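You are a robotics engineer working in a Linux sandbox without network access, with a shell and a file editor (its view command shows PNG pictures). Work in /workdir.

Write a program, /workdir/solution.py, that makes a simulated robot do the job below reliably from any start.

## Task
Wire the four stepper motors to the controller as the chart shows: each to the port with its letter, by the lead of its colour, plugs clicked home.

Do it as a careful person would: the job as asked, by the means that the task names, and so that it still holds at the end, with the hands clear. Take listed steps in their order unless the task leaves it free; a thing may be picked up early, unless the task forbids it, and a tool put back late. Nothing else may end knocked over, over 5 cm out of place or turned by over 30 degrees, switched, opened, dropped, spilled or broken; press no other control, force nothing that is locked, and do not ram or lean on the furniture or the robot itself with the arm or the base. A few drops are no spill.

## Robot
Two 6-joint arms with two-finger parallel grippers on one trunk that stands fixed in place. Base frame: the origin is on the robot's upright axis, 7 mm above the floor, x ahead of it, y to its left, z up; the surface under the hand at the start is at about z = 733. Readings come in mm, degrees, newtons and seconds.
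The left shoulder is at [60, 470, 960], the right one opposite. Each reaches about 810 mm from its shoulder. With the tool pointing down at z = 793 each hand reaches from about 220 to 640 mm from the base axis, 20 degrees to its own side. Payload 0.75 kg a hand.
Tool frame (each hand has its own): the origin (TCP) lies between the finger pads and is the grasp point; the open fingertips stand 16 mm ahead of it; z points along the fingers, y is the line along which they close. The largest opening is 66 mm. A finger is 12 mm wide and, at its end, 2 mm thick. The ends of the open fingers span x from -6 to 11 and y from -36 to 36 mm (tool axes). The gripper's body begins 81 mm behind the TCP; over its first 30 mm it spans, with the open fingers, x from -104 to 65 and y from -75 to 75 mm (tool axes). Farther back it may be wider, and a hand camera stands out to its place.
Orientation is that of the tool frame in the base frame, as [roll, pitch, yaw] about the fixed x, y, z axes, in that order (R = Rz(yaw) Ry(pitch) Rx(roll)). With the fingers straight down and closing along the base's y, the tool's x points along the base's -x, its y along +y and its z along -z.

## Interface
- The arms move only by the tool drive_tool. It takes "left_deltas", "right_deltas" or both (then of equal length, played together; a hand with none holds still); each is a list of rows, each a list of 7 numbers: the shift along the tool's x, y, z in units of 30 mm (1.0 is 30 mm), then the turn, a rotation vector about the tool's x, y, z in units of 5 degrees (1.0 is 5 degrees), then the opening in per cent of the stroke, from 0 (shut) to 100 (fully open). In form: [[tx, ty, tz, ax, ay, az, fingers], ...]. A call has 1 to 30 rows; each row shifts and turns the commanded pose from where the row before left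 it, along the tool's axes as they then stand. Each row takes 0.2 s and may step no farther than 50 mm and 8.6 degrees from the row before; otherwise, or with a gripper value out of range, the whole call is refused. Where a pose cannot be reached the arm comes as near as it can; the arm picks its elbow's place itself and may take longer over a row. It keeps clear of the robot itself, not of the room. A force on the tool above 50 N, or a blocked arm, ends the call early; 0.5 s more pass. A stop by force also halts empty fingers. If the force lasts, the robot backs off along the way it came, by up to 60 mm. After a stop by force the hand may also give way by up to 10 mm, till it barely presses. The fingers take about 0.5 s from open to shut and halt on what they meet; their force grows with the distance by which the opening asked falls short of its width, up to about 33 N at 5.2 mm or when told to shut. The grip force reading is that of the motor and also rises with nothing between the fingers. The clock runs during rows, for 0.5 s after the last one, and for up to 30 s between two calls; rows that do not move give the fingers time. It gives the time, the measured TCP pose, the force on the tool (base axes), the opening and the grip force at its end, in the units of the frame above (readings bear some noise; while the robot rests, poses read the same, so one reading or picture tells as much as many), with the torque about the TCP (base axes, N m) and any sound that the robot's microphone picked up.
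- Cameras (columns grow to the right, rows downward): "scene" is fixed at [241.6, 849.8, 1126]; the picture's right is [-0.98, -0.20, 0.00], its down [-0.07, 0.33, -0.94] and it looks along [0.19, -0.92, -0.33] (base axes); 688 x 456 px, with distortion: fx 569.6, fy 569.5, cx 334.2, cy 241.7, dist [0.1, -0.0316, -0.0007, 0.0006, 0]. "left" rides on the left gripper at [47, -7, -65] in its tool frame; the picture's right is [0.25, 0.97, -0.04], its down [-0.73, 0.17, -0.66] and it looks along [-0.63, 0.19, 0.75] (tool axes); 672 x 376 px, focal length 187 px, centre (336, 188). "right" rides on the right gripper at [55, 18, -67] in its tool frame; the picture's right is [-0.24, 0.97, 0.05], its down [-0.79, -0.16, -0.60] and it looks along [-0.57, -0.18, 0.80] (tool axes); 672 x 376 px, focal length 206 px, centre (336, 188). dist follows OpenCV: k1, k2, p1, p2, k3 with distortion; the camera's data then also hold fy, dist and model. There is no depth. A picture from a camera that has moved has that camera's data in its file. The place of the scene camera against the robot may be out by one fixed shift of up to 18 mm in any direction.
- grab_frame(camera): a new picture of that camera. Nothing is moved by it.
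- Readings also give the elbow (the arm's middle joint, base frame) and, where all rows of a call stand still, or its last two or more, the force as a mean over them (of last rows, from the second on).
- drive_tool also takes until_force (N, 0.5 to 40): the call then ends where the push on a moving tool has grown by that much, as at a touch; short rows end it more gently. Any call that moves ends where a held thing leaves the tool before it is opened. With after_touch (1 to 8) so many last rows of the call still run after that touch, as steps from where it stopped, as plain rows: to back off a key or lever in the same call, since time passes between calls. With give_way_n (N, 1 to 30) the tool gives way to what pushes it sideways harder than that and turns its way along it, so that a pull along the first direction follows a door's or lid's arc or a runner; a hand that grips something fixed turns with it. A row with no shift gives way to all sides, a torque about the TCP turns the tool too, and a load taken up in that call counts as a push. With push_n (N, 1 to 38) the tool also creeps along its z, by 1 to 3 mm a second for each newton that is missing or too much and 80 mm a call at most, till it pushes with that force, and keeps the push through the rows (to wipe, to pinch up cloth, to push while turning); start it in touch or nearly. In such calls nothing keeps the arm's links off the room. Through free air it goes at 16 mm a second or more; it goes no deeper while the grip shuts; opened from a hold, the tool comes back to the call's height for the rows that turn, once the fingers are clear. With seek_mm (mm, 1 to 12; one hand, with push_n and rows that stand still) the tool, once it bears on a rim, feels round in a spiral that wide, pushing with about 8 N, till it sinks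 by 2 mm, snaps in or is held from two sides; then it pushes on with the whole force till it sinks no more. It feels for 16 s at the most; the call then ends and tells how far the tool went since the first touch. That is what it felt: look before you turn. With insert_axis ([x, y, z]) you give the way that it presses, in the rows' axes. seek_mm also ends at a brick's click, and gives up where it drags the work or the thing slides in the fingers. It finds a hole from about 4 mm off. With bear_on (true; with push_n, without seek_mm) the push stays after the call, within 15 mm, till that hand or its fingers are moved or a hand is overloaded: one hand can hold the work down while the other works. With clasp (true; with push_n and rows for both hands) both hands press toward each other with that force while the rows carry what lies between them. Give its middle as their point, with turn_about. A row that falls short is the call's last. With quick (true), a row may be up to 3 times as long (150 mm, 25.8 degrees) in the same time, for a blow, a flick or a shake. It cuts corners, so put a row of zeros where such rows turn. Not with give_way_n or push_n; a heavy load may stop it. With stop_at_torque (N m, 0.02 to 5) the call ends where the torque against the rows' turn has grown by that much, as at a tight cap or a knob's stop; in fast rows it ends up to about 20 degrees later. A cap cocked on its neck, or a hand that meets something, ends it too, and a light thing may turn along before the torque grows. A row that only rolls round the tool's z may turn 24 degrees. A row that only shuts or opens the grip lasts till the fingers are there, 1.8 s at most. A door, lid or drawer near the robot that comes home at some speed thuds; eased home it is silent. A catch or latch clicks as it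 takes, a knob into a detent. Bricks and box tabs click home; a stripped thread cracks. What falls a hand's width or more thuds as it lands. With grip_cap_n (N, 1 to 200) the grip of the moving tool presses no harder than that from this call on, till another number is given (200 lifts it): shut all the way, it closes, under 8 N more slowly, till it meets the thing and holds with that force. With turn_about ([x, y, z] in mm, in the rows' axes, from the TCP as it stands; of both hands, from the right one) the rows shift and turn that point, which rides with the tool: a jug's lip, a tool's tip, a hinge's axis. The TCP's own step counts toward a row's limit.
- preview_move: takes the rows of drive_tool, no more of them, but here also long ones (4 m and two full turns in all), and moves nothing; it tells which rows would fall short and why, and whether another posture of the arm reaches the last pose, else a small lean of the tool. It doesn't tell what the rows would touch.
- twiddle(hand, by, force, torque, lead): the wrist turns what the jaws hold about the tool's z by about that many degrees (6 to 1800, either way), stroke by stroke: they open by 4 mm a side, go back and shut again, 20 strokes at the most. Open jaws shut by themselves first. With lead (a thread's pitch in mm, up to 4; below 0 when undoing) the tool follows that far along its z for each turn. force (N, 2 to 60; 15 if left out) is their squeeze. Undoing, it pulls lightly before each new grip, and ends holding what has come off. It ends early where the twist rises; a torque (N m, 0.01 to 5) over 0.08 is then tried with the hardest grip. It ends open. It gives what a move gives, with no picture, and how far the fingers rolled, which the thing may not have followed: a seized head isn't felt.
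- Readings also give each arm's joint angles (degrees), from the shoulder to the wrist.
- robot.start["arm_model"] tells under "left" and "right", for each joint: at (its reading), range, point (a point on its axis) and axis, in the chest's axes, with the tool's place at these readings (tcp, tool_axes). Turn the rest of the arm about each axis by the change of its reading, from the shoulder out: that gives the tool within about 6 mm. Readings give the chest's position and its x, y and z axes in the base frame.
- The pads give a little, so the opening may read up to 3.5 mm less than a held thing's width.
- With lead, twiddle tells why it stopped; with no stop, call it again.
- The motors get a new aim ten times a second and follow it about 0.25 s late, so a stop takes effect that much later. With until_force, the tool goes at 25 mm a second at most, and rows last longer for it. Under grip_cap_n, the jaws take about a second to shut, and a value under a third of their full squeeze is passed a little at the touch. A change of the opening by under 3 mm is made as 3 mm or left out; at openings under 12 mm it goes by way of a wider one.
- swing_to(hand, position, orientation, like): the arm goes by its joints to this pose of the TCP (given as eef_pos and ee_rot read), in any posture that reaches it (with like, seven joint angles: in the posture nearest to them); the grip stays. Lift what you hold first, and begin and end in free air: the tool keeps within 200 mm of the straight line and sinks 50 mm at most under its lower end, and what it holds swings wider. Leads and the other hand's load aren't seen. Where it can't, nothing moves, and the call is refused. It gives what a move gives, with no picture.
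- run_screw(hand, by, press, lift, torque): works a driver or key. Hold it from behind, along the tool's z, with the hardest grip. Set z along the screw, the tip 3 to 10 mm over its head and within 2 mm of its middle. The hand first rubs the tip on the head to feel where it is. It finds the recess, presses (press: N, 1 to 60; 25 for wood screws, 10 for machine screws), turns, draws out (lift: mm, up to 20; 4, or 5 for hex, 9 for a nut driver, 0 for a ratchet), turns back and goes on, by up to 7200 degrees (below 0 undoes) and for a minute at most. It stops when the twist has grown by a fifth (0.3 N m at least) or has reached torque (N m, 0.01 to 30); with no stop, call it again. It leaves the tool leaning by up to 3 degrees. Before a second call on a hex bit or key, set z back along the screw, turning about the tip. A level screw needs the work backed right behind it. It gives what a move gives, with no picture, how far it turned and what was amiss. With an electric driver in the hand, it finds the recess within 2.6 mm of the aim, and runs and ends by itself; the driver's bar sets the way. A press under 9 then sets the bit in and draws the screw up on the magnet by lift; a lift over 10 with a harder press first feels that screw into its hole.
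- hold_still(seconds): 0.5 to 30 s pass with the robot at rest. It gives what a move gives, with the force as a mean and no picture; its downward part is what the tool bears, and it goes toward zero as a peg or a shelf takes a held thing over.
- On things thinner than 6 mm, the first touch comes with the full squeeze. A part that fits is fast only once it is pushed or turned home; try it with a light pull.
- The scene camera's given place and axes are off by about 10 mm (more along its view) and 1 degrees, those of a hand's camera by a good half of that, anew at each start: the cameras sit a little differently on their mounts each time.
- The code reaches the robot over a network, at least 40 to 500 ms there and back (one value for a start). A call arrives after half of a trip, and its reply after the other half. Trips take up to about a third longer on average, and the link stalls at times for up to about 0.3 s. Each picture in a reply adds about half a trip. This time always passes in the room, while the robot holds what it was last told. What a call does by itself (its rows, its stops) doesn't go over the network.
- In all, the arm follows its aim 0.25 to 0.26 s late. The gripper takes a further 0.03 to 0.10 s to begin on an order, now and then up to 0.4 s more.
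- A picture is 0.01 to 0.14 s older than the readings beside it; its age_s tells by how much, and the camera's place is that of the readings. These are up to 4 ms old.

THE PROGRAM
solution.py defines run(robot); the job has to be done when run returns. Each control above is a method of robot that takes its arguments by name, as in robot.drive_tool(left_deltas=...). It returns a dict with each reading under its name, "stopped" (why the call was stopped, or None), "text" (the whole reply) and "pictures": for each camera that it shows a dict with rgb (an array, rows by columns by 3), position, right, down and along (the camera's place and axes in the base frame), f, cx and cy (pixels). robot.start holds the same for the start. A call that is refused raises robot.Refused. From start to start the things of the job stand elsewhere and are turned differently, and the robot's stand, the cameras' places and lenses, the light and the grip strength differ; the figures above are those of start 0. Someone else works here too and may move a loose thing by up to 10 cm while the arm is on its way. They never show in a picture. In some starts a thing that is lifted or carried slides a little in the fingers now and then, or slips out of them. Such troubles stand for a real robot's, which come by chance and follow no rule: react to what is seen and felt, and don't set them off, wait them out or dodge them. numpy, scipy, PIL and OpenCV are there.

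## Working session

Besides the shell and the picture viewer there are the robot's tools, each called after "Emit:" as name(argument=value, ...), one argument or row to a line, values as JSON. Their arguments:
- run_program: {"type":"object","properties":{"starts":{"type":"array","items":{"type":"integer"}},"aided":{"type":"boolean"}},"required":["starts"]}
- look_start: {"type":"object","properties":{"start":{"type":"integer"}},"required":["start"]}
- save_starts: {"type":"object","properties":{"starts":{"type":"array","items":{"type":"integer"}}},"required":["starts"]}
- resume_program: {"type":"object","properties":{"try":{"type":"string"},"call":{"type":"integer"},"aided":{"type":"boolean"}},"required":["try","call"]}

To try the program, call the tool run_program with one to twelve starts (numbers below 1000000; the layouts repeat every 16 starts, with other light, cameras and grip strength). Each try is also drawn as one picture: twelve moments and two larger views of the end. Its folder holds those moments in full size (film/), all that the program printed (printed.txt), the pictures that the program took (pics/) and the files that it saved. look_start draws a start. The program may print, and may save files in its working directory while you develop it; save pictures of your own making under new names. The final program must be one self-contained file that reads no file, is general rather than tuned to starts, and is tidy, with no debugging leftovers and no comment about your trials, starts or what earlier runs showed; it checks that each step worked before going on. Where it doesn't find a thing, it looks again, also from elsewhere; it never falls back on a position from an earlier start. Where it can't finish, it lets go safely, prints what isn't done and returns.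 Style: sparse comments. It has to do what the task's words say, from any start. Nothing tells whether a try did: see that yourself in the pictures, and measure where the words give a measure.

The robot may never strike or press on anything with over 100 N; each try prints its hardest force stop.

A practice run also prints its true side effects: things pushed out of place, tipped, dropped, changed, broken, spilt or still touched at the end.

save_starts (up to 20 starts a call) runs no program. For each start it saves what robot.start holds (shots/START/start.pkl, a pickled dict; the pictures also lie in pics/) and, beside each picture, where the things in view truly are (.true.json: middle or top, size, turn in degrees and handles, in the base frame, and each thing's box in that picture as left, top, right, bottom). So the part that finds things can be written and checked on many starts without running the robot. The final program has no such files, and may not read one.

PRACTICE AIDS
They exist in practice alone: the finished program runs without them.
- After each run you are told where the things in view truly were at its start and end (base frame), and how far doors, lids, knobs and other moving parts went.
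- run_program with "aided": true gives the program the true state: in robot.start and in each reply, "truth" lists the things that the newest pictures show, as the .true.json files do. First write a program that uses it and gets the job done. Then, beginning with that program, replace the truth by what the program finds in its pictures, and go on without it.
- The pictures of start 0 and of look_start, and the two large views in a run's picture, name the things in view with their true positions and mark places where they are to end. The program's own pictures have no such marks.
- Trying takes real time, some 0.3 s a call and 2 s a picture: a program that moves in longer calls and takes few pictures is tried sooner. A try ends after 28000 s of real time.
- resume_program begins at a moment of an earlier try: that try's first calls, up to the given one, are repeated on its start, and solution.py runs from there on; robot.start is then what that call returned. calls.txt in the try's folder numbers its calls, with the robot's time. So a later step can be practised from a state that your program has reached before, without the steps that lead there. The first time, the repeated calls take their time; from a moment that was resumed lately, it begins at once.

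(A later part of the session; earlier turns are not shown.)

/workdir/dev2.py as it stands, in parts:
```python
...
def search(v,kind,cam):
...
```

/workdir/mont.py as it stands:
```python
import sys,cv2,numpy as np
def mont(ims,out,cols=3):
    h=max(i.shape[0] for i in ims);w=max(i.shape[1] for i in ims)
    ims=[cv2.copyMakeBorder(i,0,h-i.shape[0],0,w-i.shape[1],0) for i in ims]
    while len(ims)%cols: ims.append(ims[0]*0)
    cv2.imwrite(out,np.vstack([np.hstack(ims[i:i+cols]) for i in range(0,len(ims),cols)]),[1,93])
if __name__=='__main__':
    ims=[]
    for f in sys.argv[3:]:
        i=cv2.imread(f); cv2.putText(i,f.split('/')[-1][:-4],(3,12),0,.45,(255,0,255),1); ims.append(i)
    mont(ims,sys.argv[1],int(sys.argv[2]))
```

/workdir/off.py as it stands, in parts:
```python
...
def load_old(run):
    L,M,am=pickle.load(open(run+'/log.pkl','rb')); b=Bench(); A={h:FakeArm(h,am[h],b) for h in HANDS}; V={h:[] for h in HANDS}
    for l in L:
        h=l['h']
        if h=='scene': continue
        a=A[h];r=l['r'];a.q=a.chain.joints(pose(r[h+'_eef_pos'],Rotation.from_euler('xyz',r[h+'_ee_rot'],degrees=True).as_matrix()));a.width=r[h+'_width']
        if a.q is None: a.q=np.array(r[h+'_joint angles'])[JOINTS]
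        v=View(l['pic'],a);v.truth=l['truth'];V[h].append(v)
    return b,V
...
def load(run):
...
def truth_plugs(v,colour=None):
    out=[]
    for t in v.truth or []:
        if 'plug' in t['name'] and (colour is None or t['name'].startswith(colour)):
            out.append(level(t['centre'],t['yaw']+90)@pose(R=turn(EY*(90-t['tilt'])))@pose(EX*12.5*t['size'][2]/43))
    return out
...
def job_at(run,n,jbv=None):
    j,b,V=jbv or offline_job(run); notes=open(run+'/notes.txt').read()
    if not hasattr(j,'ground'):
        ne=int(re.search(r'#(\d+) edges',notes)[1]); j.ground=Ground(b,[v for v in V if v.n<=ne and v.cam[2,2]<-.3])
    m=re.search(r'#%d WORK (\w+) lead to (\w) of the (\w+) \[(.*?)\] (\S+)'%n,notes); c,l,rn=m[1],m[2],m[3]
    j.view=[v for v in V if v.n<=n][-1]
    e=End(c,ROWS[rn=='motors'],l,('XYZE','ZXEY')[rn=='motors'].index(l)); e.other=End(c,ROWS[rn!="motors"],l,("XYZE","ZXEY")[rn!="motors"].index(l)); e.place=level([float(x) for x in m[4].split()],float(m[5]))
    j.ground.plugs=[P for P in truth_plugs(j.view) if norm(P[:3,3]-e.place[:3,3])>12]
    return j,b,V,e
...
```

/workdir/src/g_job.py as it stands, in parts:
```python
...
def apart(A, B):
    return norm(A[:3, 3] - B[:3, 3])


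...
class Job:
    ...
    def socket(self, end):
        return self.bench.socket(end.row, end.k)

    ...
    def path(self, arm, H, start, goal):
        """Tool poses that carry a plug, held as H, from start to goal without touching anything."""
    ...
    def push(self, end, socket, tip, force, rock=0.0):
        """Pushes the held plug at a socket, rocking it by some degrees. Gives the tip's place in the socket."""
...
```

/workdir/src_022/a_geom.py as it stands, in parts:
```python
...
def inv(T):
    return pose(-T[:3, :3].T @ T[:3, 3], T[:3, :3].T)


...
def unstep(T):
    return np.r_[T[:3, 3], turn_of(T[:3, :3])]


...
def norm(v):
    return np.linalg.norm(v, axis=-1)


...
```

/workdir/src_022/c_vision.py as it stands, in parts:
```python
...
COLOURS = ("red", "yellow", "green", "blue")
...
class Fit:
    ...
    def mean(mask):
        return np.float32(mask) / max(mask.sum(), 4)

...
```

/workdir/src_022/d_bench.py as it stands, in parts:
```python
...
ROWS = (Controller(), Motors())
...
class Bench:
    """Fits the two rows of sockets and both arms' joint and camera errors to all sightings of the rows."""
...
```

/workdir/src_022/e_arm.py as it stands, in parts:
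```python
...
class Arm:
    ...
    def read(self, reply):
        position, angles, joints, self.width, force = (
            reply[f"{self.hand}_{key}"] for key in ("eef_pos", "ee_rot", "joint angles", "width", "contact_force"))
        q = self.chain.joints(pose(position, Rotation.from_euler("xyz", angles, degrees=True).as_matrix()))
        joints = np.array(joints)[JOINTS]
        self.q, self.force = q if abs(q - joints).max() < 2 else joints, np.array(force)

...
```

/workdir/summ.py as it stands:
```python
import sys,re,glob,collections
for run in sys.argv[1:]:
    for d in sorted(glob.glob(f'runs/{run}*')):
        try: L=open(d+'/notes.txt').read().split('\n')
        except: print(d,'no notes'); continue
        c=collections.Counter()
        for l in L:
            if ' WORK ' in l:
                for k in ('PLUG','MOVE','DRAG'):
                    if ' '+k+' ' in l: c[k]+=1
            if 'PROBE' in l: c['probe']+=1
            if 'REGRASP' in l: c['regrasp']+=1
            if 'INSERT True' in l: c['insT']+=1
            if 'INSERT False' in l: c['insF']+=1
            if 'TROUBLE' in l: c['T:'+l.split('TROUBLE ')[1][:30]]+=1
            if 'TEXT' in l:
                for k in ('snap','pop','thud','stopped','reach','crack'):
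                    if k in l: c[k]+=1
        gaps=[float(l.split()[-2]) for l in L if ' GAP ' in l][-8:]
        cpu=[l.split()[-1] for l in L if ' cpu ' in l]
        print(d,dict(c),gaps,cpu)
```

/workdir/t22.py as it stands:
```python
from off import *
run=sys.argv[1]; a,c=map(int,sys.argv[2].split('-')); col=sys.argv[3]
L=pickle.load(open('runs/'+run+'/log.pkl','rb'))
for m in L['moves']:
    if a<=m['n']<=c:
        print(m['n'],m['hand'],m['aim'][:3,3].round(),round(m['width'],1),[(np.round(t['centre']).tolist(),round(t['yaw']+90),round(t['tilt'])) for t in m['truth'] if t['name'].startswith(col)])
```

```bash
cd /workdir && cp -r src src_026; python3 summ.py 026 | cut -c1-260; grep -E "WORK|TROUBLE|drag| roll|cord|width|INSERT|TEXT|held|REGR|PROBE|GAP" runs/026_start47/notes.txt | awk '/WORK blue lead to E of the motors/{p=1} p' | cut -c1-140 | head -90
```

```text
runs/026_start32 {'PLUG': 10, 'probe': 13, 'snap': 10, 'insT': 8, 'MOVE': 3, 'DRAG': 1, 'stopped': 5, 'T:the right arm was stopped (sto': 2, 'pop': 2} [0.69, 0.62, 0.27, -2.0, 0.11, -0.3, 0.91, 0.68] ['34.15']
runs/026_start33 {'DRAG': 2, 'PLUG': 8, 'snap': 8, 'probe': 9, 'insT': 8, 'MOVE': 1} [0.33, 0.26, 0.5, -0.14, 0.43, -0.17, 0.45, 0.59] ['26.03']
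runs/026_start35 {'MOVE': 3, 'PLUG': 8, 'snap': 8, 'probe': 9, 'insT': 8, 'T:its plug has moved': 1} [0.54, -0.17, 0.16, -0.18, 0.46, -0.0, 0.63, 0.65] ['28.43']
runs/026_start36 {'PLUG': 9, 'snap': 8, 'probe': 9, 'insT': 8, 'T:its plug has moved': 1} [0.4, 0.24, 0.31, 0.23, 0.19, -0.07, 0.12, 0.15] ['22.15']
runs/026_start40 {'PLUG': 8, 'probe': 8, 'snap': 8, 'insT': 8, 'MOVE': 2, 'regrasp': 1} [0.35, 0.2, 0.39, 0.12, 0.67, 0.2, 0.8, 0.53] ['28.01']
runs/026_start44 {'DRAG': 1, 'PLUG': 8, 'snap': 8, 'probe': 8, 'insT': 8} [0.77, -0.01, 0.19, -0.15, 0.42, -0.14, 0.42, 0.46] ['23.58']
runs/026_start45 {'MOVE': 2, 'PLUG': 8, 'probe': 8, 'snap': 8, 'insT': 8} [0.14, 0.42, 0.55, 0.27, 0.42, -0.1, 0.35, 0.54] ['25.83']
runs/026_start46 {'PLUG': 8, 'probe': 9, 'snap': 8, 'insT': 8} [0.28, 0.25, 0.48, 0.14, 0.48, -0.18, 0.69, 0.58] ['22.4']
runs/026_start47 {'PLUG': 13, 'probe': 15, 'snap': 8, 'insT': 7, 'DRAG': 6, 'insF': 7, 'T:its plug has slipped in the fi': 4, 'MOVE': 1, 'stopped': 2, 'T:the right arm was stopped (sto': 1, "T:the fingers didn't get its cor": 2} [0.38, 0.11, 0.22, 0.15, 0.36, 
runs/026_start56 {'PLUG': 10, 'snap': 8, 'probe': 9, 'insT': 8, 'MOVE': 2, 'insF': 1, 'T:its plug has slipped in the fi': 1, 'regrasp': 1, 'stopped': 1, 'T:the right arm was stopped (sto': 1, 'DRAG': 1} [1.04, -0.08, 0.27, -0.17, 0.42, 0.07, 0.89, 0.49] ['29.0
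 403.6 #260 WORK blue lead to E of the motors [ 301.55 -318.21  750.09] -100.95 PLUG right 40
 411.3 #265 roll -2.8
 417.4 #270 width 16.6 clearance 0
 417.4 #271 held [ 0.31 -0.85  1.33  0.01  1.22  0.21]
 424.7 #276 held [ 0.27  0.18  0.16 -0.04  0.19 -0.76]
 435.9 #285 PROBE [0.  0.4] [ 0.66  1.01 -0.9 ] [ 3.65 -0.01 -0.38]
 448.6 #290 INSERT False 17.37 [ 40.57  36.46 103.69 -68.6   29.75 -61.9 ]
 454.1 #295 TROUBLE its plug has slipped in the fingers
 464.8 #302 WORK blue lead to E of the motors [ 415.63 -219.69  750.09] -19.38 PLUG right 40
 471.6 #307 roll -3.68
 478.8 #313 width 16.6 clearance 0
 478.8 #314 held [-0.6  -0.13 -0.89 -0.04  0.36  0.46]
 484.6 #319 held [-0.18 -0.23 -0.   -0.08 -1.28 -0.15]
 495.5 #328 PROBE [0.  0.4] [ 1.56 -0.57 -1.21] [ 4.33 -0.09 -1.32]
 508.4 #333 INSERT False 15.19 [ 40.76  36.59 102.44 -64.43  31.07 -65.36]
 514.1 #338 TROUBLE its plug has slipped in the fingers
 523.2 #345 WORK blue lead to E of the motors [ 411.49 -225.75  750.09] -23.93 DRAG False False
 523.2 #345 drag 48.75 [ 367.62 -205.09  745.09] [ 318.86 -176.1   777.09] right 0 0 False
 531.4 #348 cord hits [-3. -2. -1.  0.]
 539.1 #354 cord width 1.9
 553.4 #362 WORK blue lead to E of the motors [ 357.55 -208.18  750.09] -36.69 PLUG right 40
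 559.1 #367 roll -2.7
 565.4 #372 width 16.6 clearance 0
 565.4 #373 held [-0.69 -0.55  0.47 -0.    0.92  0.14]
 571.1 #378 held [-0.39 -0.33  0.51 -0.03 -0.14 -0.21]
 582.4 #387 PROBE [0.  0.4] [ 1.24  0.06 -0.06] [ 4.05 -0.15 -0.13]
 595.2 #392 INSERT False 15.09 [ 40.37  36.38 101.75 -60.46  30.8  -68.53]
 600.7 #397 TROUBLE its plug has slipped in the fingers
 614.2 #405 WORK green lead to Z of the controller [292.12 255.63 750.09] 107.64 MOVE left 25
 622.5 #410 roll 1.11
 628.5 #415 width 16.6 clearance 0
 645.0 #426 WORK green lead to Z of the motors [ 227.28 -256.44  750.09] -102.13 DRAG None None
 645.0 #426 drag 48.59 [ 237.98 -209.31  745.09] [ 318.17 -171.57  777.36] right 30 20 False
 652.1 #429 cord hits [-4. -3. -2. -1.  0.  1.  2.  3.]
 659.8 #435 cord width 2.9
 677.4 #444 WORK green lead to Z of the motors [ 330.85 -210.9   750.09] -70.88 PLUG right 40
 684.4 #449 roll -0.66
 689.6 #453 width 16.6 clearance 5.5
 689.6 #454 held [-0.32 -0.96  0.49 -0.    0.11 -0.1 ]
 696.3 #459 held [ 0.14 -0.38  0.01 -0.01  0.47 -0.52]
 707.9 #468 TEXT ['heard: snap']
 707.9 #468 PROBE [0.  0.4] [ 2.08  0.04 -0.17] [ 8.67 -0.09 -0.5 ]
 710.6 #470 INSERT True 8.4 [ 50.54  50.61  71.79 -44.11  45.63 -88.46]
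 715.0 #474 GAP green lead to Z of the motors -0.05 1
 723.9 #478 WORK green lead to Z of the controller [474.66 220.59 750.09] 24.47 PLUG left 40
 729.6 #483 roll -0.29
 737.3 #490 width 16.6 clearance 0
 737.3 #491 held [-0.31  0.33 -1.98  0.02  0.48  0.15]
 743.3 #496 held [ 0.23 -0.54 -0.59 -0.01 -0.16  0.15]
 754.8 #505 PROBE [0.  0.4] [ 2.74 -0.77  0.36] [ 5.16 -0.74  0.2 ]
 757.9 #506 TEXT ['heard: snap']
 761.1 #508 INSERT True 8.76 [  46.69   47.28   79.75  -50.39   30.86 -100.27]
 765.0 #512 GAP green lead to Z of the controller -0.0 1
 774.3 #516 WORK blue lead to E of the motors [ 410.39 -211.5   750.09] -21.9 PLUG right 40
 780.8 #521 roll -2.81
 787.8 #527 width 16.6 clearance 0
 787.8 #528 held [-0.47 -0.37 -0.63 -0.06 -0.07  0.15]
 793.4 #533 held [-0.42 -0.41  0.46 -0.04 -0.01 -0.25]
 804.5 #542 PROBE [0.  0.4] [ 1.54 -0.47 -0.78] [ 5.44 -0.1  -0.68]
 817.2 #547 INSERT False 15.26 [ 40.31  36.35 102.97 -65.01  29.75 -66.32]
 822.9 #552 held [-8.22  0.31 -1.49 -0.07 -0.2   0.29]
 834.0 #561 PROBE [0.  0.4] [ 4.98 -1.25  0.19] [8.62 0.32 0.07]
 847.8 #567 TEXT ['stopped in row 6 (right hand): the force on the tool passed its limit at 50 N (the readings are from after the stop); the
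 847.8 #567 TROUBLE the right arm was stopped (stopped in row 6 (right hand): the force on the tool passed its limit at 50 N (the readings a
 849.7 #568 TEXT ['stopped in row 4 (right hand): the held thing left the tool; the commanded pose is now the measured one']
 855.3 #573 WORK blue lead to E of the motors [ 502.93 -197.11  750.09] 171.08 DRAG False False
 855.3 #573 drag 23.13 [ 481.04 -191.58  745.09] [ 421.48 -161.68  777.36] right 0 20 False
 859.4 #576 cord hits [-4. -3. -2. -1.]
 866.2 #581 cord width 0.0
 866.2 #581 TROUBLE the fingers didn't get its cord alone
 873.6 #586 WORK blue lead to E of the motors [ 516.98 -208.74  750.09] -11.01 DRAG False False
 873.6 #586 drag 57.88 [ 460.61 -196.62  745.09] [ 337.27 -196.32  777.09] right 0 0 False
 878.6 #589 cord hits [ 6.  7.  8.  9. 10.]
 885.0 #594 cord width 0.0
 885.0 #594 TROUBLE the fingers didn't get its cord alone
 918.4 #615 WORK blue lead to E of the motors [ 519.3  -202.72  750.09] -9.64 DRAG False False
 918.4 #615 drag 102.96 [ 418.23 -183.76  745.09] [ 301.17 -185.37  777.09] right 0 0 False
 926.8 #618 cord hits [-3. -2. -1.  0.  1.]
 934.4 #624 cord width 1.3
 949.5 #632 WORK blue lead to E of the motors [ 389.13 -223.01  750.09] -17.6 PLUG right 40
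 955.0 #637 roll -2.8
 961.1 #642 width 16.6 clearance 0
 961.1 #643 held [-0.91 -0.61  0.16  0.04  0.96 -0.09]
 966.6 #648 held [-0.06  0.03  0.96 -0.07 -4.8  -0.23]
 977.5 #657 PROBE [0.  0.4] [ 1.6   0.21 -0.41] [ 3.75  0.31 -0.27]
 989.9 #662 INSERT False 13.78 [ 40.26  36.06 102.7  -62.34  29.72 -67.65]
 995.4 #667 TROUBLE its plug has slipped in the fingers
1006.4 #674 WORK blue lead to E of the motors [ 413.94 -191.95  750.09] -3.04 PLUG right 40
1013.4 #679 roll -0.93
1019.7 #684 width 16.6 clearance 0
```

```bash
cd /workdir && grep -E "WORK|TROUBLE|INSERT|TEXT|push|PROBE|GAP" runs/026_start32/notes.txt | grep -B12 -A9 "TROUBLE" | cut -c1-150; echo; grep -E "WORK|TROUBLE|INSERT|TEXT|width|held|PROBE|GAP" runs/026_start56/notes.txt | grep -B5 -A3 "TROUBLE" | cut -c1-150
```

```text
 437.2 #281   push 12 0 [ 0.75 -2.55 -0.55] [-27.1 -10.7   7.6] [-4.81  0.26 -1.39 -1.8  -0.4   0.29]
 437.2 #281 PROBE [0.  0.4] [ 0.79 -2.36 -0.37] [ 0.75 -2.55 -0.55]
 446.9 #291   push 4 0 [ 1.49  1.89 -0.49] [-16.   -9.2   8.9] [-1.77  0.5  -0.89 -1.06  0.22  0.42]
 449.7 #292   push 8 1 [ 4.78  0.74 -0.42] [-19.4 -10.4   5.4] [-3.04  0.25 -0.89 -1.36  0.18  0.28]
 451.1 #293   push 12 0 [ 5.04  1.07 -0.61] [-29.5 -13.7   8.1] [-4.86  0.22 -1.29 -2.   -0.07  1.36]
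 451.1 #293 PROBE [ 0.  -0.5] [ 1.49  1.89 -0.49] [ 5.04  1.07 -0.61]
 453.7 #294   push 14 1.5 [ 7.55  1.2  -0.73] [-24.1  -3.4   6.1] [-5.52 -0.19 -0.78 -2.26 -0.5   0.7 ]
 456.3 #295   push 17.0 1.62 [ 7.91  1.14 -1.14] [-34.4 -13.9   9.3] [-5.92 -0.19 -1.43 -2.29 -0.9   0.52]
 458.7 #296 TEXT ['heard: snap']
 458.7 #296   push 19.88 1.75 [ 9.68  0.73 -1.02] [-30.1  -9.1   7.7] [-5.84 -0.46 -1.54 -2.22 -1.2   0.47]
 459.5 #297   push 22.88 0 [ 9.69  1.05 -1.42] [-42.3 -21.4   8.9] [-5.85 -0.28 -2.72 -2.08 -1.33  0.72]
 460.3 #298 TEXT ['stopped in row 2 (right hand): the force on the tool passed its limit at 50 N (the readings are from after the stop); the commanded
 460.3 #298 TROUBLE the right arm was stopped (stopped in row 2 (right hand): the force on the tool passed its limit at 50 N (the readings are from af
 461.4 #299 TEXT ['stopped in row 3 (right hand): the force on the tool passed its limit at 54 N (the readings are from after the stop); the commanded
 462.5 #300 TEXT ['stopped in row 3 (right hand): the force on the tool passed its limit at 50 N (the readings are from after the stop); the commanded
 463.9 #301 TEXT ['heard: pop']
 473.5 #308 GAP red lead to X of the motors 0.27 1
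 484.8 #313 GAP blue lead to E of the controller 0.33 1
 490.2 #317 GAP red lead to X of the controller 0.92 1
 498.7 #321 WORK blue lead to E of the motors [ 507.66 -122.52  738.86] -28.5 PLUG right 40
 524.2 #346   push 4 0 [0.73 0.08 1.18] [-10.3  -3.3   3. ] [-0.51 -0.09  0.62 -0.26  0.3   0.85]
 526.8 #347   push 8 1 [ 0.97 -0.71  1.78] [-19.8  -7.3   7.5] [-2.07 -0.24  0.5  -0.6  -0.73  0.25]
--
 697.3 #468 WORK yellow lead to Y of the motors [ 385.4  -219.26  738.86] -79.2 PLUG right 40
 724.1 #492   push 4 0 [1.08 1.3  0.13] [-12.5  -7.5   5.7] [-0.1  -0.01  0.28  0.31  0.28  0.42]
 726.7 #493   push 8 1 [3.72 0.27 0.36] [-12.6  -1.6   3.5] [-1.2  -0.27  0.27 -0.04  0.28 -0.02]
 727.9 #494   push 12 0 [4.28 0.52 0.13] [-26.   -9.1   5.5] [-2.56 -0.27 -0.31 -0.67  0.3   1.38]
 727.9 #494 PROBE [0.  0.4] [1.08 1.3  0.13] [4.28 0.52 0.13]
 730.3 #495   push 14 1.5 [ 4.88  0.94 -0.31] [-20.    0.4   3.7] [-3.41 -0.58 -0.18 -0.36 -0.2  -0.12]
 732.7 #496   push 17.0 1.62 [ 6.26  0.85 -0.29] [-30.9  -8.8   5.9] [-4.1  -0.59 -0.33 -1.41 -0.04  1.25]
 735.3 #497   push 20.0 1.75 [ 6.71  0.56 -0.53] [-34.2  -8.1   7.7] [-4.49 -0.76 -0.76 -1.09 -0.51  0.76]
 737.7 #498   push 23.0 1.88 [ 7.62  0.54 -0.78] [-35.4  -9.8   6.4] [-4.58 -1.13 -0.68 -1.45 -1.25  1.05]
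 740.1 #499 TEXT ['heard: snap']
 740.1 #499   push 26.0 2.0 [ 8.96  0.24 -1.18] [-37.5 -12.    5.6] [-4.38 -1.21 -1.17 -1.77 -1.    1.05]
 741.2 #500 TEXT ['stopped in row 1 (right hand): the force on the tool passed its limit at 50 N (the readings are from after the stop); the commanded
 741.2 #500 TROUBLE the right arm was stopped (stopped in row 1 (right hand): the force on the tool passed its limit at 50 N (the readings are from af
 742.3 #501 TEXT ['heard: pop', 'stopped in row 3 (right hand): the force on the tool passed its limit at 50 N (the readings are from after the stop);
 753.2 #509 GAP blue lead to E of the motors 0.57 1
 757.7 #513 GAP red lead to X of the motors 0.3 1
 769.9 #518 GAP green lead to Z of the motors 0.1 1
 774.7 #522 GAP blue lead to E of the controller 0.11 1
 779.2 #526 GAP green lead to Z of the controller -0.35 1
 784.2 #530 GAP red lead to X of the controller 0.66 1
 792.3 #534 WORK yellow lead to Y of the motors [ 470.52 -143.65  738.86] -3.24 PLUG right 40
 816.8 #558   push 4 0 [ 2.92  0.08 -0.62] [-14.4  -6.9   4.7] [-1.05 -0.25  0.21 -0.87  0.17  0.44]

 352.5 #210 held [-0.53 -0.74 -1.21 -0.02  0.85  0.1 ]
 362.4 #215 held [ -2.76  -1.21   0.09  -0.04 -17.83  -0.57]
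 366.4 #218 held [ 0.31  0.09 -0.21 -0.01 -0.55 -0.36]
 377.4 #227 PROBE [0.  0.4] [ 0.03 -0.78 -1.04] [15.72 -7.05  7.44]
 382.3 #229 INSERT False 26.16 [  34.56   41.96   83.62  -21.31   38.21 -127.56]
 388.4 #234 TROUBLE its plug has slipped in the fingers
 399.4 #241 WORK yellow lead to Y of the motors [ 430.15 -172.59  736.86] 7.55 MOVE right 5
 414.2 #252 width 17.17 clearance 0
 425.9 #262 WORK yellow lead to Y of the motors [ 457.07 -156.01  736.86] 13.27 PLUG right 40
--
 521.5 #340 GAP red lead to X of the controller 0.38 1
 529.7 #344 WORK red lead to X of the motors [ 468.44 -179.11  736.86] -89.24 PLUG right 28
 544.2 #356 width 17.17 clearance 0
 544.2 #357 held [ 2.   -0.67  3.95 -0.02 -8.79  0.5 ]
 548.0 #359 TEXT ['stopped in row 5 (right hand): the held thing left the tool; the commanded pose is now the measured one']
 548.0 #359 TROUBLE the right arm was stopped (stopped in row 5 (right hand): the held thing left the tool; the commanded pose is now the measured one
 552.6 #363 WORK red lead to X of the motors [ 454.29 -170.96  736.86] -97.6 PLUG right 28
 565.4 #374 width 16.96 clearance 0
 565.4 #375 held [ 0.45 -0.98 -1.08 -0.01 -1.41 -0.42]
```

```bash
cd /workdir && cat > t42.py <<'E'
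from off import *
run=sys.argv[1]; col=sys.argv[3]; row=ROWS[int(sys.argv[4])]; k=('XYZE','ZXEY')[int(sys.argv[4])].index('XYZE'[COLOURS.index(col)])
L=pickle.load(open('runs/'+run+'/log.pkl','rb')); b=Bench(); b.x=L['views'][-1]['x']; S=b.socket(row,k)
notes=open('runs/'+run+'/notes.txt').read()
for rg in sys.argv[2].split(','):
  a,c=map(int,rg.split('-'))
  for m in L['moves']:
    if a<=m['n']<=c:
        class T: truth=m['truth']
        P=min(truth_plugs(T,col),key=lambda P:apart(P,S)); p=re.search(r'#%d +(push.*?\] \[.*?\])'%m['n'],notes)
        print(m['n'],round(m['width'],1),np.round(unstep(inv(S)@P),1),p[1] if p else '', 'SNAP' if "#%d TEXT ['heard: snap"%m['n'] in notes else '')
  print()
E
python3 t42.py 026_start47 283-294,385-396,682-730 blue 1; grep -E "#(68[4-9]|69[0-9]|7[0-3][0-9]) " runs/026_start47/notes.txt | grep -E "WORK|TROUBLE|INSERT|TEXT|held|REGR|PROBE|GAP"| cut -c1-130
```

```text
283 15.4 [-5.   2.2  2.4  0.  -4.   0.6] push 4 0 [ 0.66  1.01 -0.9 ] [-13.2  -3.5   7.1] 
284 15.4 [-2.9  1.2  3.2 -0.  -3.  -0.4] push 8 1 [ 3.31  0.12 -0.22] [-7.7  6.1 -5.8] 
285 15.4 [-1.9  1.3  3.2 -0.  -3.  -0.4] push 12 0 [ 3.65 -0.01 -0.38] [-21.1   0.1   8.4] 
286 15.6 [-1.9  1.1  3.2 -0.  -3.  -1.4] push 14 1.5 [ 5.25  0.1  -0.45] [-18.9   6.2  -4.1] 
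287 15.6 [-0.9  0.9  2.8 -0.  -1.  -3.4] push 17.0 1.62 [7.92 0.38 0.15] [-20.7   6.7  -2.8] 
288 15.8 [-0.9  0.9  2.8 -0.  -1.  -3.4] push 20.0 1.75 [11.33 -0.38  0.03] [-21.8   4.6  -6. ] 
289 16.1 [-1.1  1.6  3.6  0.   0.  -4.4] push 23.0 1.88 [17.63 -1.09  0.75] [-19.9   4.4  -9.7] 
290 16.1 [-1.1  1.6  3.4  0.   1.  -4.4]  
291 15.4 [-28.5   4.7   0.4  -0.1   6.    1.6]  
292 15.4 [-38.   -0.6   1.4  -0.    6.    0.6]  
293 15.4 [-39.2   1.2  -0.6  -0.    6.    0.6]  
294 15.4 [-28.    0.5  -0.6  -0.    6.    0.6]  

385 15.4 [-4.9  1.   3.  -0.  -2.  -0.4] push 4 0 [ 1.24  0.06 -0.06] [-8.9 -2.4  3.3] 
386 15.4 [-2.9  1.   2.8 -0.  -1.  -1.4] push 8 1 [3.25 0.06 0.04] [-8.6  3.4 -6.2] 
387 15.4 [-1.9  0.9  2.8 -0.  -1.  -2.4] push 12 0 [ 4.05 -0.15 -0.13] [-20.9  -0.5   4.2] 
388 15.6 [-1.9  0.7  3.6  0.   0.  -3.4] push 14 1.5 [ 5.22 -0.01 -0.23] [-16.6   8.1  -3.9] 
389 15.8 [-2.1  1.5  3.4  0.   1.  -4.4] push 17.0 1.62 [ 6.73 -0.54 -0.27] [-18.    8.7  -4.9] 
390 16.1 [-1.1  1.4  3.2  0.1  2.  -5.4] push 20.0 1.75 [10.74 -0.61  0.1 ] [-20.4   6.1  -7.4] 
391 16.1 [-1.1  1.4  3.2  0.1  2.  -5.4] push 23.0 1.88 [15.37 -1.48  1.04] [-22.    5.3  -5.3] 
392 16.1 [-1.1  1.4  3.2  0.1  2.  -5.4]  
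393 15.4 [-27.8   7.8  -2.4   0.    0.    1.6]  
394 15.4 [-36.1   1.6   1.6   0.    0.    0.6]  
395 15.4 [-38.1   1.2   0.6   0.    0.   -0.4]  
396 15.4 [-29.1   1.4   0.6   0.    0.    0.6]  

682 26.6 [-100.2   -1.4  -19.4    0.     0.     2.6]  
683 26.8 [-100.2   -1.4  -19.4    0.     0.     2.6]  
684 15.4 [-100.3   -0.4  -19.4    0.     0.     2.6]  
686 15.4 [-115.6    1.    24.6    0.     0.     3.6]  
687 15.4 [-41.1   0.8  23.4   0.    1.   -0.4]  
688 15.4 [-29.3   3.4   2.6   0.    0.    0.6]  
689 15.4 [-15.2   3.    2.6   0.    0.    0.6]  
691 15.4 [-12.9   1.3   2.6   0.    0.    0.6]  
692 15.4 [-10.    1.4   1.6   0.    0.   -0.4]  
693 15.4 [-7.9  0.9  2.6  0.   0.   0.6]  
694 15.4 [-7.   1.8  2.6  0.   0.  -0.4]  
695 15.4 [-6.   1.9  2.6  0.   0.  -0.4]  
696 15.4 [-6.   1.9  2.6  0.   0.  -0.4]  
697 15.4 [-5.   2.   2.6  0.   0.  -0.4] push 4 0 [0.54 0.71 0.45] [-17.2  -7.5   8.4] 
698 15.4 [-2.9  1.   2.6  0.   0.  -1.4] push 8 1 [ 3.44 -0.16  0.44] [-6.9  4.6 -7.7] 
699 15.4 [-0.9  1.1  2.6  0.   0.  -2.4] push 12 0 [5.   0.03 0.3 ] [-18.7  -0.9   4. ] 
700 15.6 [ 0.1  1.   3.6  0.   0.  -3.4] push 14 1.5 [ 6.31 -0.44  0.07] [-18.2   7.8  -1.3] 
701 15.8 [ 0.1  1.   3.6  0.   0.  -3.4] push 17.0 1.62 [ 7.89 -0.97 -0.15] [-20.3   6.6  -5.3] 
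702 16.1 [ 0.1  0.8  3.4  0.   1.  -4.4] push 20.0 1.75 [13.29 -1.36  0.27] [-18.2   6.6  -7.4] 
703 16.1 [ 0.1  0.8  3.4  0.   1.  -4.4]  
704 15.4 [-24.6   6.4   0.2  -0.    2.    2.6]  
705 15.4 [-34.9  -0.1   2.4  -0.    1.    1.6]  
706 15.4 [-36.    0.8   2.4  -0.    1.    1.6]  
707 15.4 [-24.9   0.1   1.4  -0.    1.    1.6]  
709 15.4 [-16.8  -0.2   3.4  -0.    1.    0.6]  
710 15.4 [-14.8   0.    2.4  -0.    1.    0.6]  
711 15.4 [-12.6  -1.7   3.4  -0.    1.    0.6]  
712 15.4 [-10.8   0.5   2.4  -0.    1.    0.6]  
713 15.4 [-10.8   0.5   2.2  -0.    2.    0.6]  
714 15.4 [-9.   1.7  3.4 -0.   1.   0.6]  
715 15.4 [-5.7 -0.9  3.  -0.   3.   0.6] push 4 0 [ 4.18 -1.11  0.69] [-8.5 -3.3  4.1] 
716 15.4 [-3.9  1.1  3.   0.   3.  -0.4] push 8 1 [6.76 0.23 0.57] [-7.9  4.7 -6.9] 
717 15.4 [-2.8  0.2  3.   0.   3.  -0.4] push 12 0 [7.99 0.16 0.36] [-22.5  -3.7   5. ] 
718 15.4 [ 0.1  1.2  3.4  0.   1.  -2.4] push 14 1.5 [11.04  0.46 -0.41] [-11.7   8.7  -7.1] 
719 15.8 [ 0.1  1.2  3.4  0.   1.  -2.4] push 17.0 1.62 [12.66  0.15 -0.94] [-17.8   7.1  -5.7] 
720 15.8 [ 0.1  1.   3.4  0.   1.  -3.4] push 20.0 1.75 [12.84 -0.   -1.16] [-27.8   1.8  -2.1] 
721 15.9 [ 0.1  1.   3.4  0.   1.  -3.4] push 23.0 1.88 [13.08 -0.1  -1.27] [-29.2   2.8  -0.1] 
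722 15.9 [ 0.1  1.   3.4  0.   1.  -3.4]  
723 26.8 [ 0.1  1.   3.4  0.   1.  -3.4]  
724 26.8 [ 0.1  1.   3.4  0.   1.  -3.4]  
725 43.9 [ 0.1  1.   3.4  0.   1.  -3.4]  
727 26.8 [ 0.1  1.   3.4  0.   1.  -3.4]  
728 26.8 [ 0.1  1.   3.4  0.   1.  -3.4]  
729 26.8 [ 0.1  1.   3.4  0.   1.  -3.4]  
730 15.4 [ 0.2  0.8  3.4 -0.   1.   0.6]  

1019.7 #685 held [-0.04 -1.02 -0.42 -0.08  0.46 -0.46]
1025.5 #690 held [ 0.34  0.12  1.01 -0.05  0.26  0.27]
1036.2 #699 PROBE [0.  0.4] [0.54 0.71 0.45] [5.   0.03 0.3 ]
1046.2 #703 INSERT False 12.91 [ 41.41  36.95 102.51 -65.49  32.19 -64.63]
1051.5 #708 held [-6.69  0.75 -1.69 -0.04 -0.67  0.67]
1062.5 #717 PROBE [0.  0.4] [ 4.18 -1.11  0.69] [7.99 0.16 0.36]
1075.1 #722 INSERT False 12.12 [ 40.66  36.76 102.13 -63.22  31.08 -67.94]
1079.5 #726 GAP blue lead to E of the motors 1.79 0
1089.2 #731 TEXT ['heard: snap']
1096.4 #737 GAP blue lead to E of the motors 0.15 1
```

```bash
cd /workdir && cat > t43.py <<'E'
from off import *
import os
D=[];F={}
for run in sys.argv[1:]:
    if not os.path.exists(run+'/log.pkl'): continue
    L=pickle.load(open(run+'/log.pkl','rb')); notes=open(run+'/notes.txt').read(); M={m['n']:m for m in L['moves']}
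    for s in re.finditer(r"#(\d+) TEXT \['heard: snap",notes):
        n=int(s[1]); col=re.findall(r'WORK (\w+)',notes[:s.start()])[-1]; p=re.search(r'#%d +push (\S+) (\S+)'%n,notes)
        if not p: continue
        F.setdefault(run[5:],[]).append(round(float(p[1])))
        if float(p[2])<1.2 or not all(k in M and M[k]['truth'] for k in range(n-1,n+5)): continue
        x=[min((t for t in M[k]['truth'] if t['name'].startswith(col)),key=lambda t:norm(t['centre']-M[n]['aim'][:3,3]))['centre'][0] for k in range(n-1,n+5)]
        D.append(np.r_[np.array(x)-x[-1],[norm(M[k]['force']) for k in (n,n+1)]])
D=np.array(D); D=D[abs(D[:,:6]).max(1)<8]; print(len(D),D.mean(0),D.std(0),D.max(0),D.min(0),sep='\n')
for k,v in F.items(): print(k,v)
E
python3 t43.py runs/02[0126]*
```

```text
202
[-2.82 -0.08  0.    0.03  0.01  0.   22.65 33.31]
[1.08 0.51 0.42 0.36 0.21 0.   5.4  5.54]
[ 4.    5.    5.    5.    3.    0.   47.49 49.63]
[-5.   -2.   -1.    0.    0.    0.   13.5   4.93]
020_start13 [14, 14, 17, 14, 14, 14, 14]
020_start14 [14, 20, 14, 14, 20, 14, 14, 14]
020_start15 [14, 17, 14, 14, 14, 14, 14, 14]
020_start16 [14, 17, 12, 20, 14, 14, 20, 14, 14, 14]
020_start18 [14, 14, 17, 14, 14, 20, 26, 14]
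020_start22 [17, 14, 20, 12, 14, 14, 17, 14]
020_start24 [12, 12, 12, 14, 14, 14, 14, 14]
021_start10 [12, 8, 12, 8, 12, 12, 14, 12]
021_start13 [14, 17, 14, 14, 17, 14, 12, 14]
021_start16 [12, 17, 17, 23, 14, 14, 14, 14]
021_start18 [17, 12, 14, 17, 17, 14, 17, 14]
021_start21 [14, 14, 12, 12, 14, 14, 14, 14]
021_start27 [14, 14, 14, 14, 14, 14, 14, 20]
022_start34 [14, 14, 14, 17, 12, 17, 17, 12]
022_start37 [14, 14, 14, 14, 14, 14, 14, 14]
022_start38 [14, 14, 12, 14, 14, 14, 14, 14]
022_start39 [14, 17, 14, 17, 17, 14, 12, 14]
022_start40 [14, 14, 14, 14, 14, 14, 14]
022_start41 [17, 23, 14, 14, 14, 14, 17, 12]
022_start42 [17, 14, 14, 14, 14, 14, 17, 17]
022_start43 [14, 14, 14, 14, 14, 14, 14, 12]
026_start32 [14, 12, 14, 20, 20, 14, 12, 26, 17, 14]
026_start33 [12, 14, 14, 14, 14, 14, 14, 12]
026_start35 [12, 14, 12, 12, 12, 12, 14, 14]
026_start36 [12, 14, 14, 17, 20, 14, 14, 17]
026_start40 [14, 14, 14, 14, 14, 23, 14, 14]
026_start44 [8, 14, 12, 12, 12, 14, 12, 12]
026_start45 [17, 14, 14, 14, 14, 14, 17, 14]
026_start46 [14, 14, 14, 14, 14, 14, 14, 14]
026_start47 [14, 14, 14, 12, 12, 12, 14, 14]
026_start56 [12, 14, 14, 12, 12, 14, 12, 12]
```

```bash
cd /workdir && cat > t44.py <<'E'
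from off import *
import os
R={}
for run in sys.argv[1:]:
    if not os.path.exists(run+'/log.pkl'): continue
    L=pickle.load(open(run+'/log.pkl','rb')); notes=open(run+'/notes.txt').read(); M={m['n']:m for m in L['moves']}
    b=Bench(); b.x=L['views'][-1]['x']
    for s in re.finditer(r"#(\d+) +push (\S+) (\S+) \[(.*?)\]",notes):
        n=int(s[1]); w=re.findall(r'WORK (\w+) lead to (\w) of the (\w+)',notes[:s.start()])[-1]; m=M[n]
        row=ROWS[w[2]=='motors']; S=b.socket(row,('XYZE','ZXEY')[w[2]=='motors'].index(w[1]))
        class T: truth=m['truth']
        P=min(truth_plugs(T,w[0]),key=lambda P:apart(P,S),default=None)
        if P is None or apart(P,S)>9: continue
        d=unstep(inv(S)@P)
        R.setdefault((m['hand'],w[2][0]+w[1]),{}).setdefault(min(round(float(s[2])),17),[]).append([d[4],d[5],"#%d TEXT ['heard: snap"%n in notes])
for k in sorted(R):
    print(k,' | '.join('%d n%d pitch %.1f±%.1f yaw %.1f±%.1f'%(f,len(v),np.mean(v,0)[0],np.std(v,0)[0],np.mean(v,0)[1],np.std(v,0)[1]) for f,v in sorted(R[k].items()) if f in (4,12,14,17)))
E
python3 t44.py runs/02[0126]*; python3 t42.py 026_start56 216-233 yellow 1; python3 t22.py 026_start56 354-362 red | cut -c1-130; python3 t22.py 026_start56 207-216 yellow | cut -c1-130
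```

```text
('left', 'cE') 4 n17 pitch 0.3±1.2 yaw -0.6±0.6 | 12 n33 pitch -0.0±1.4 yaw -0.1±1.0 | 14 n31 pitch 0.4±1.5 yaw -0.1±1.1 | 17 n30 pitch 1.0±1.8 yaw 0.3±1.4
('left', 'cX') 4 n19 pitch 0.4±0.9 yaw -0.3±0.8 | 12 n29 pitch 0.5±1.1 yaw -0.4±1.2 | 14 n30 pitch 0.6±0.8 yaw -0.4±1.5 | 17 n31 pitch 0.8±0.8 yaw 0.1±1.5
('left', 'cY') 4 n21 pitch -0.3±1.0 yaw -0.6±0.8 | 12 n27 pitch -0.1±1.2 yaw -0.4±1.3 | 14 n32 pitch 0.4±1.6 yaw -0.4±1.5 | 17 n35 pitch 0.6±1.4 yaw -0.1±1.7
('left', 'cZ') 4 n19 pitch 0.0±1.7 yaw -0.6±0.6 | 12 n25 pitch 0.2±1.4 yaw -0.4±1.1 | 14 n28 pitch 0.3±1.5 yaw -0.3±1.6 | 17 n46 pitch 0.4±2.2 yaw 2.4±3.6
('left', 'mX') 4 n2 pitch -2.0±0.0 yaw 0.4±0.1 | 12 n2 pitch -1.5±0.5 yaw 0.9±0.6 | 14 n2 pitch -1.0±0.0 yaw 0.9±0.4 | 17 n1 pitch 0.0±0.0 yaw 1.5±0.0
('left', 'mZ') 4 n8 pitch 0.4±1.7 yaw -0.3±0.6 | 12 n12 pitch 0.9±1.7 yaw -0.8±1.7 | 14 n15 pitch 0.6±1.5 yaw -0.1±2.2 | 17 n11 pitch 1.5±1.6 yaw -0.4±2.2
('right', 'mE') 4 n29 pitch -1.1±1.8 yaw 0.8±1.1 | 12 n43 pitch -0.3±1.8 yaw 0.2±1.7 | 14 n43 pitch 0.1±1.5 yaw -0.7±1.8 | 17 n70 pitch 0.5±1.5 yaw -1.8±2.4
('right', 'mX') 4 n13 pitch 0.1±0.9 yaw 0.4±0.5 | 12 n27 pitch 0.5±1.3 yaw 0.2±1.3 | 14 n29 pitch 0.6±1.1 yaw -0.3±1.5 | 17 n33 pitch 1.6±1.3 yaw -1.3±1.7
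('right', 'mY') 4 n18 pitch -0.6±1.1 yaw 0.3±0.7 | 12 n31 pitch -0.2±1.3 yaw -0.2±1.3 | 14 n31 pitch 0.0±1.1 yaw -0.5±1.5 | 17 n38 pitch 0.5±0.9 yaw -1.1±1.9
('right', 'mZ') 4 n8 pitch 0.5±1.0 yaw 0.2±0.5 | 12 n19 pitch -0.3±1.5 yaw -0.1±1.0 | 14 n23 pitch -0.1±1.4 yaw 0.2±1.5 | 17 n27 pitch -0.4±1.7 yaw 0.7±1.5
216 16.2 [-34.8  -6.4  -1.9  -0.   -3.   -1.7]  
217 16.2 [-22.8  -5.4  -2.9  -0.   -3.   -1.7]  
219 16.2 [-18.8  -5.4  -1.1  -0.   -2.   -1.7]  
220 16.2 [-16.8  -4.1  -0.9  -0.   -3.   -0.7]  
221 16.2 [-13.8  -4.1  -0.9  -0.   -3.   -0.7]  
222 16.2 [-12.8  -3.1   0.1  -0.   -3.   -0.7]  
223 16.2 [-12.8  -4.1  -0.9  -0.   -3.   -0.7]  
224 16.2 [-11.8  -5.1  -0.9  -0.   -3.   -0.7]  
225 16.2 [-11.8  -5.1  -2.1  -0.   -2.   -0.7] push 4 0 [ 0.03 -0.78 -1.04] [-16.1  -6.4   2.4] 
226 16.2 [-12.   -6.1  -1.6   0.1  10.   -0.7] push 8 1 [ 3.74 -2.26  1.06] [-20.1  -5.7   4.8] 
227 16.4 [-10.6 -10.3   1.7   1.1  47.   -2.6] push 12 0 [15.72 -7.05  7.44] [-14.4  -2.7   3.5] 
228 15.8 [-10.  -22.8   3.8  -1.5  77.    1.9] push 14 1.5 [ 26.08 -19.94   9.47] [-20.9  -2.4   1.7] 
229 15.8 [-10.  -20.8   2.8  -1.5  77.    1.9]  
230 15.8 [-45.3   1.2  -6.2  -4.9  77.9   6.1]  
231 15.8 [-57.1  -2.8  -6.2  -4.2  76.9   5.3]  
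232 15.8 [-58.1  -3.8  -6.2  -4.2  76.9   5.3]  
233 15.8 [-48.   -6.8  -7.2  -4.2  76.9   5.3]  

354 right [ 468. -169.  743.] 27.3 [([535.0, 266.0, 759.0], 0, 89), ([469.0, -175.0, 740.0], -88, 102)]
355 right [ 469. -159.  746.] 27.3 [([535.0, 266.0, 759.0], 0, 89), ([469.0, -175.0, 740.0], -88, 101)]
356 right [ 469. -159.  746.] 16.4 [([535.0, 266.0, 759.0], 0, 89), ([470.0, -173.0, 739.0], -89, 99)]
358 right [ 471. -151.  803.] 16.4 [([535.0, 266.0, 759.0], 0, 89), ([466.0, -160.0, 780.0], -90, 91)]
359 right [476. -47. 802.] 0.0 [([535.0, 266.0, 759.0], 0, 89), ([453.0, -164.0, 738.0], 263, 86)]
360 right [ 472. -115.  792.] 27.1 [([535.0, 266.0, 759.0], 0, 89), ([453.0, -164.0, 738.0], 263, 86)]
361 right [ 467. -105.  851.] 27.1 [([535.0, 266.0, 759.0], 0, 89), ([453.0, -164.0, 738.0], 263, 86)]
362 right [ 448. -116.  881.] 44.1 [([535.0, 266.0, 759.0], 0, 89), ([453.0, -164.0, 738.0], 263, 86)]
207 right [ 339. -124.  744.] 27.3 [([534.0, 224.0, 760.0], -4, 88), ([322.0, -125.0, 737.0], 208, 90)]
208 right [ 336. -127.  740.] 27.1 [([534.0, 224.0, 760.0], -4, 88), ([322.0, -125.0, 737.0], 208, 90)]
209 right [ 336. -127.  740.] 16.2 [([534.0, 224.0, 760.0], -4, 88), ([322.0, -126.0, 737.0], 207, 90)]
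211 right [ 327. -128.  833.] 16.2 [([534.0, 224.0, 760.0], -3, 88), ([314.0, -131.0, 808.0], 206, 111)]
212 right [ 477. -181.  832.] 16.2 [([534.0, 222.0, 759.0], 2, 89), ([483.0, -176.0, 810.0], -2, 110)]
213 right [ 490. -178.  766.] 16.2 [([534.0, 222.0, 759.0], 2, 89), ([493.0, -175.0, 752.0], -2, 110)]
214 right [ 501. -179.  765.] 16.2 [([534.0, 222.0, 759.0], 2, 89), ([505.0, -174.0, 750.0], -3, 110)]
216 right [ 493. -183.  772.] 16.2 [([534.0, 222.0, 759.0], 2, 89), ([495.0, -177.0, 756.0], -2, 93)]
```

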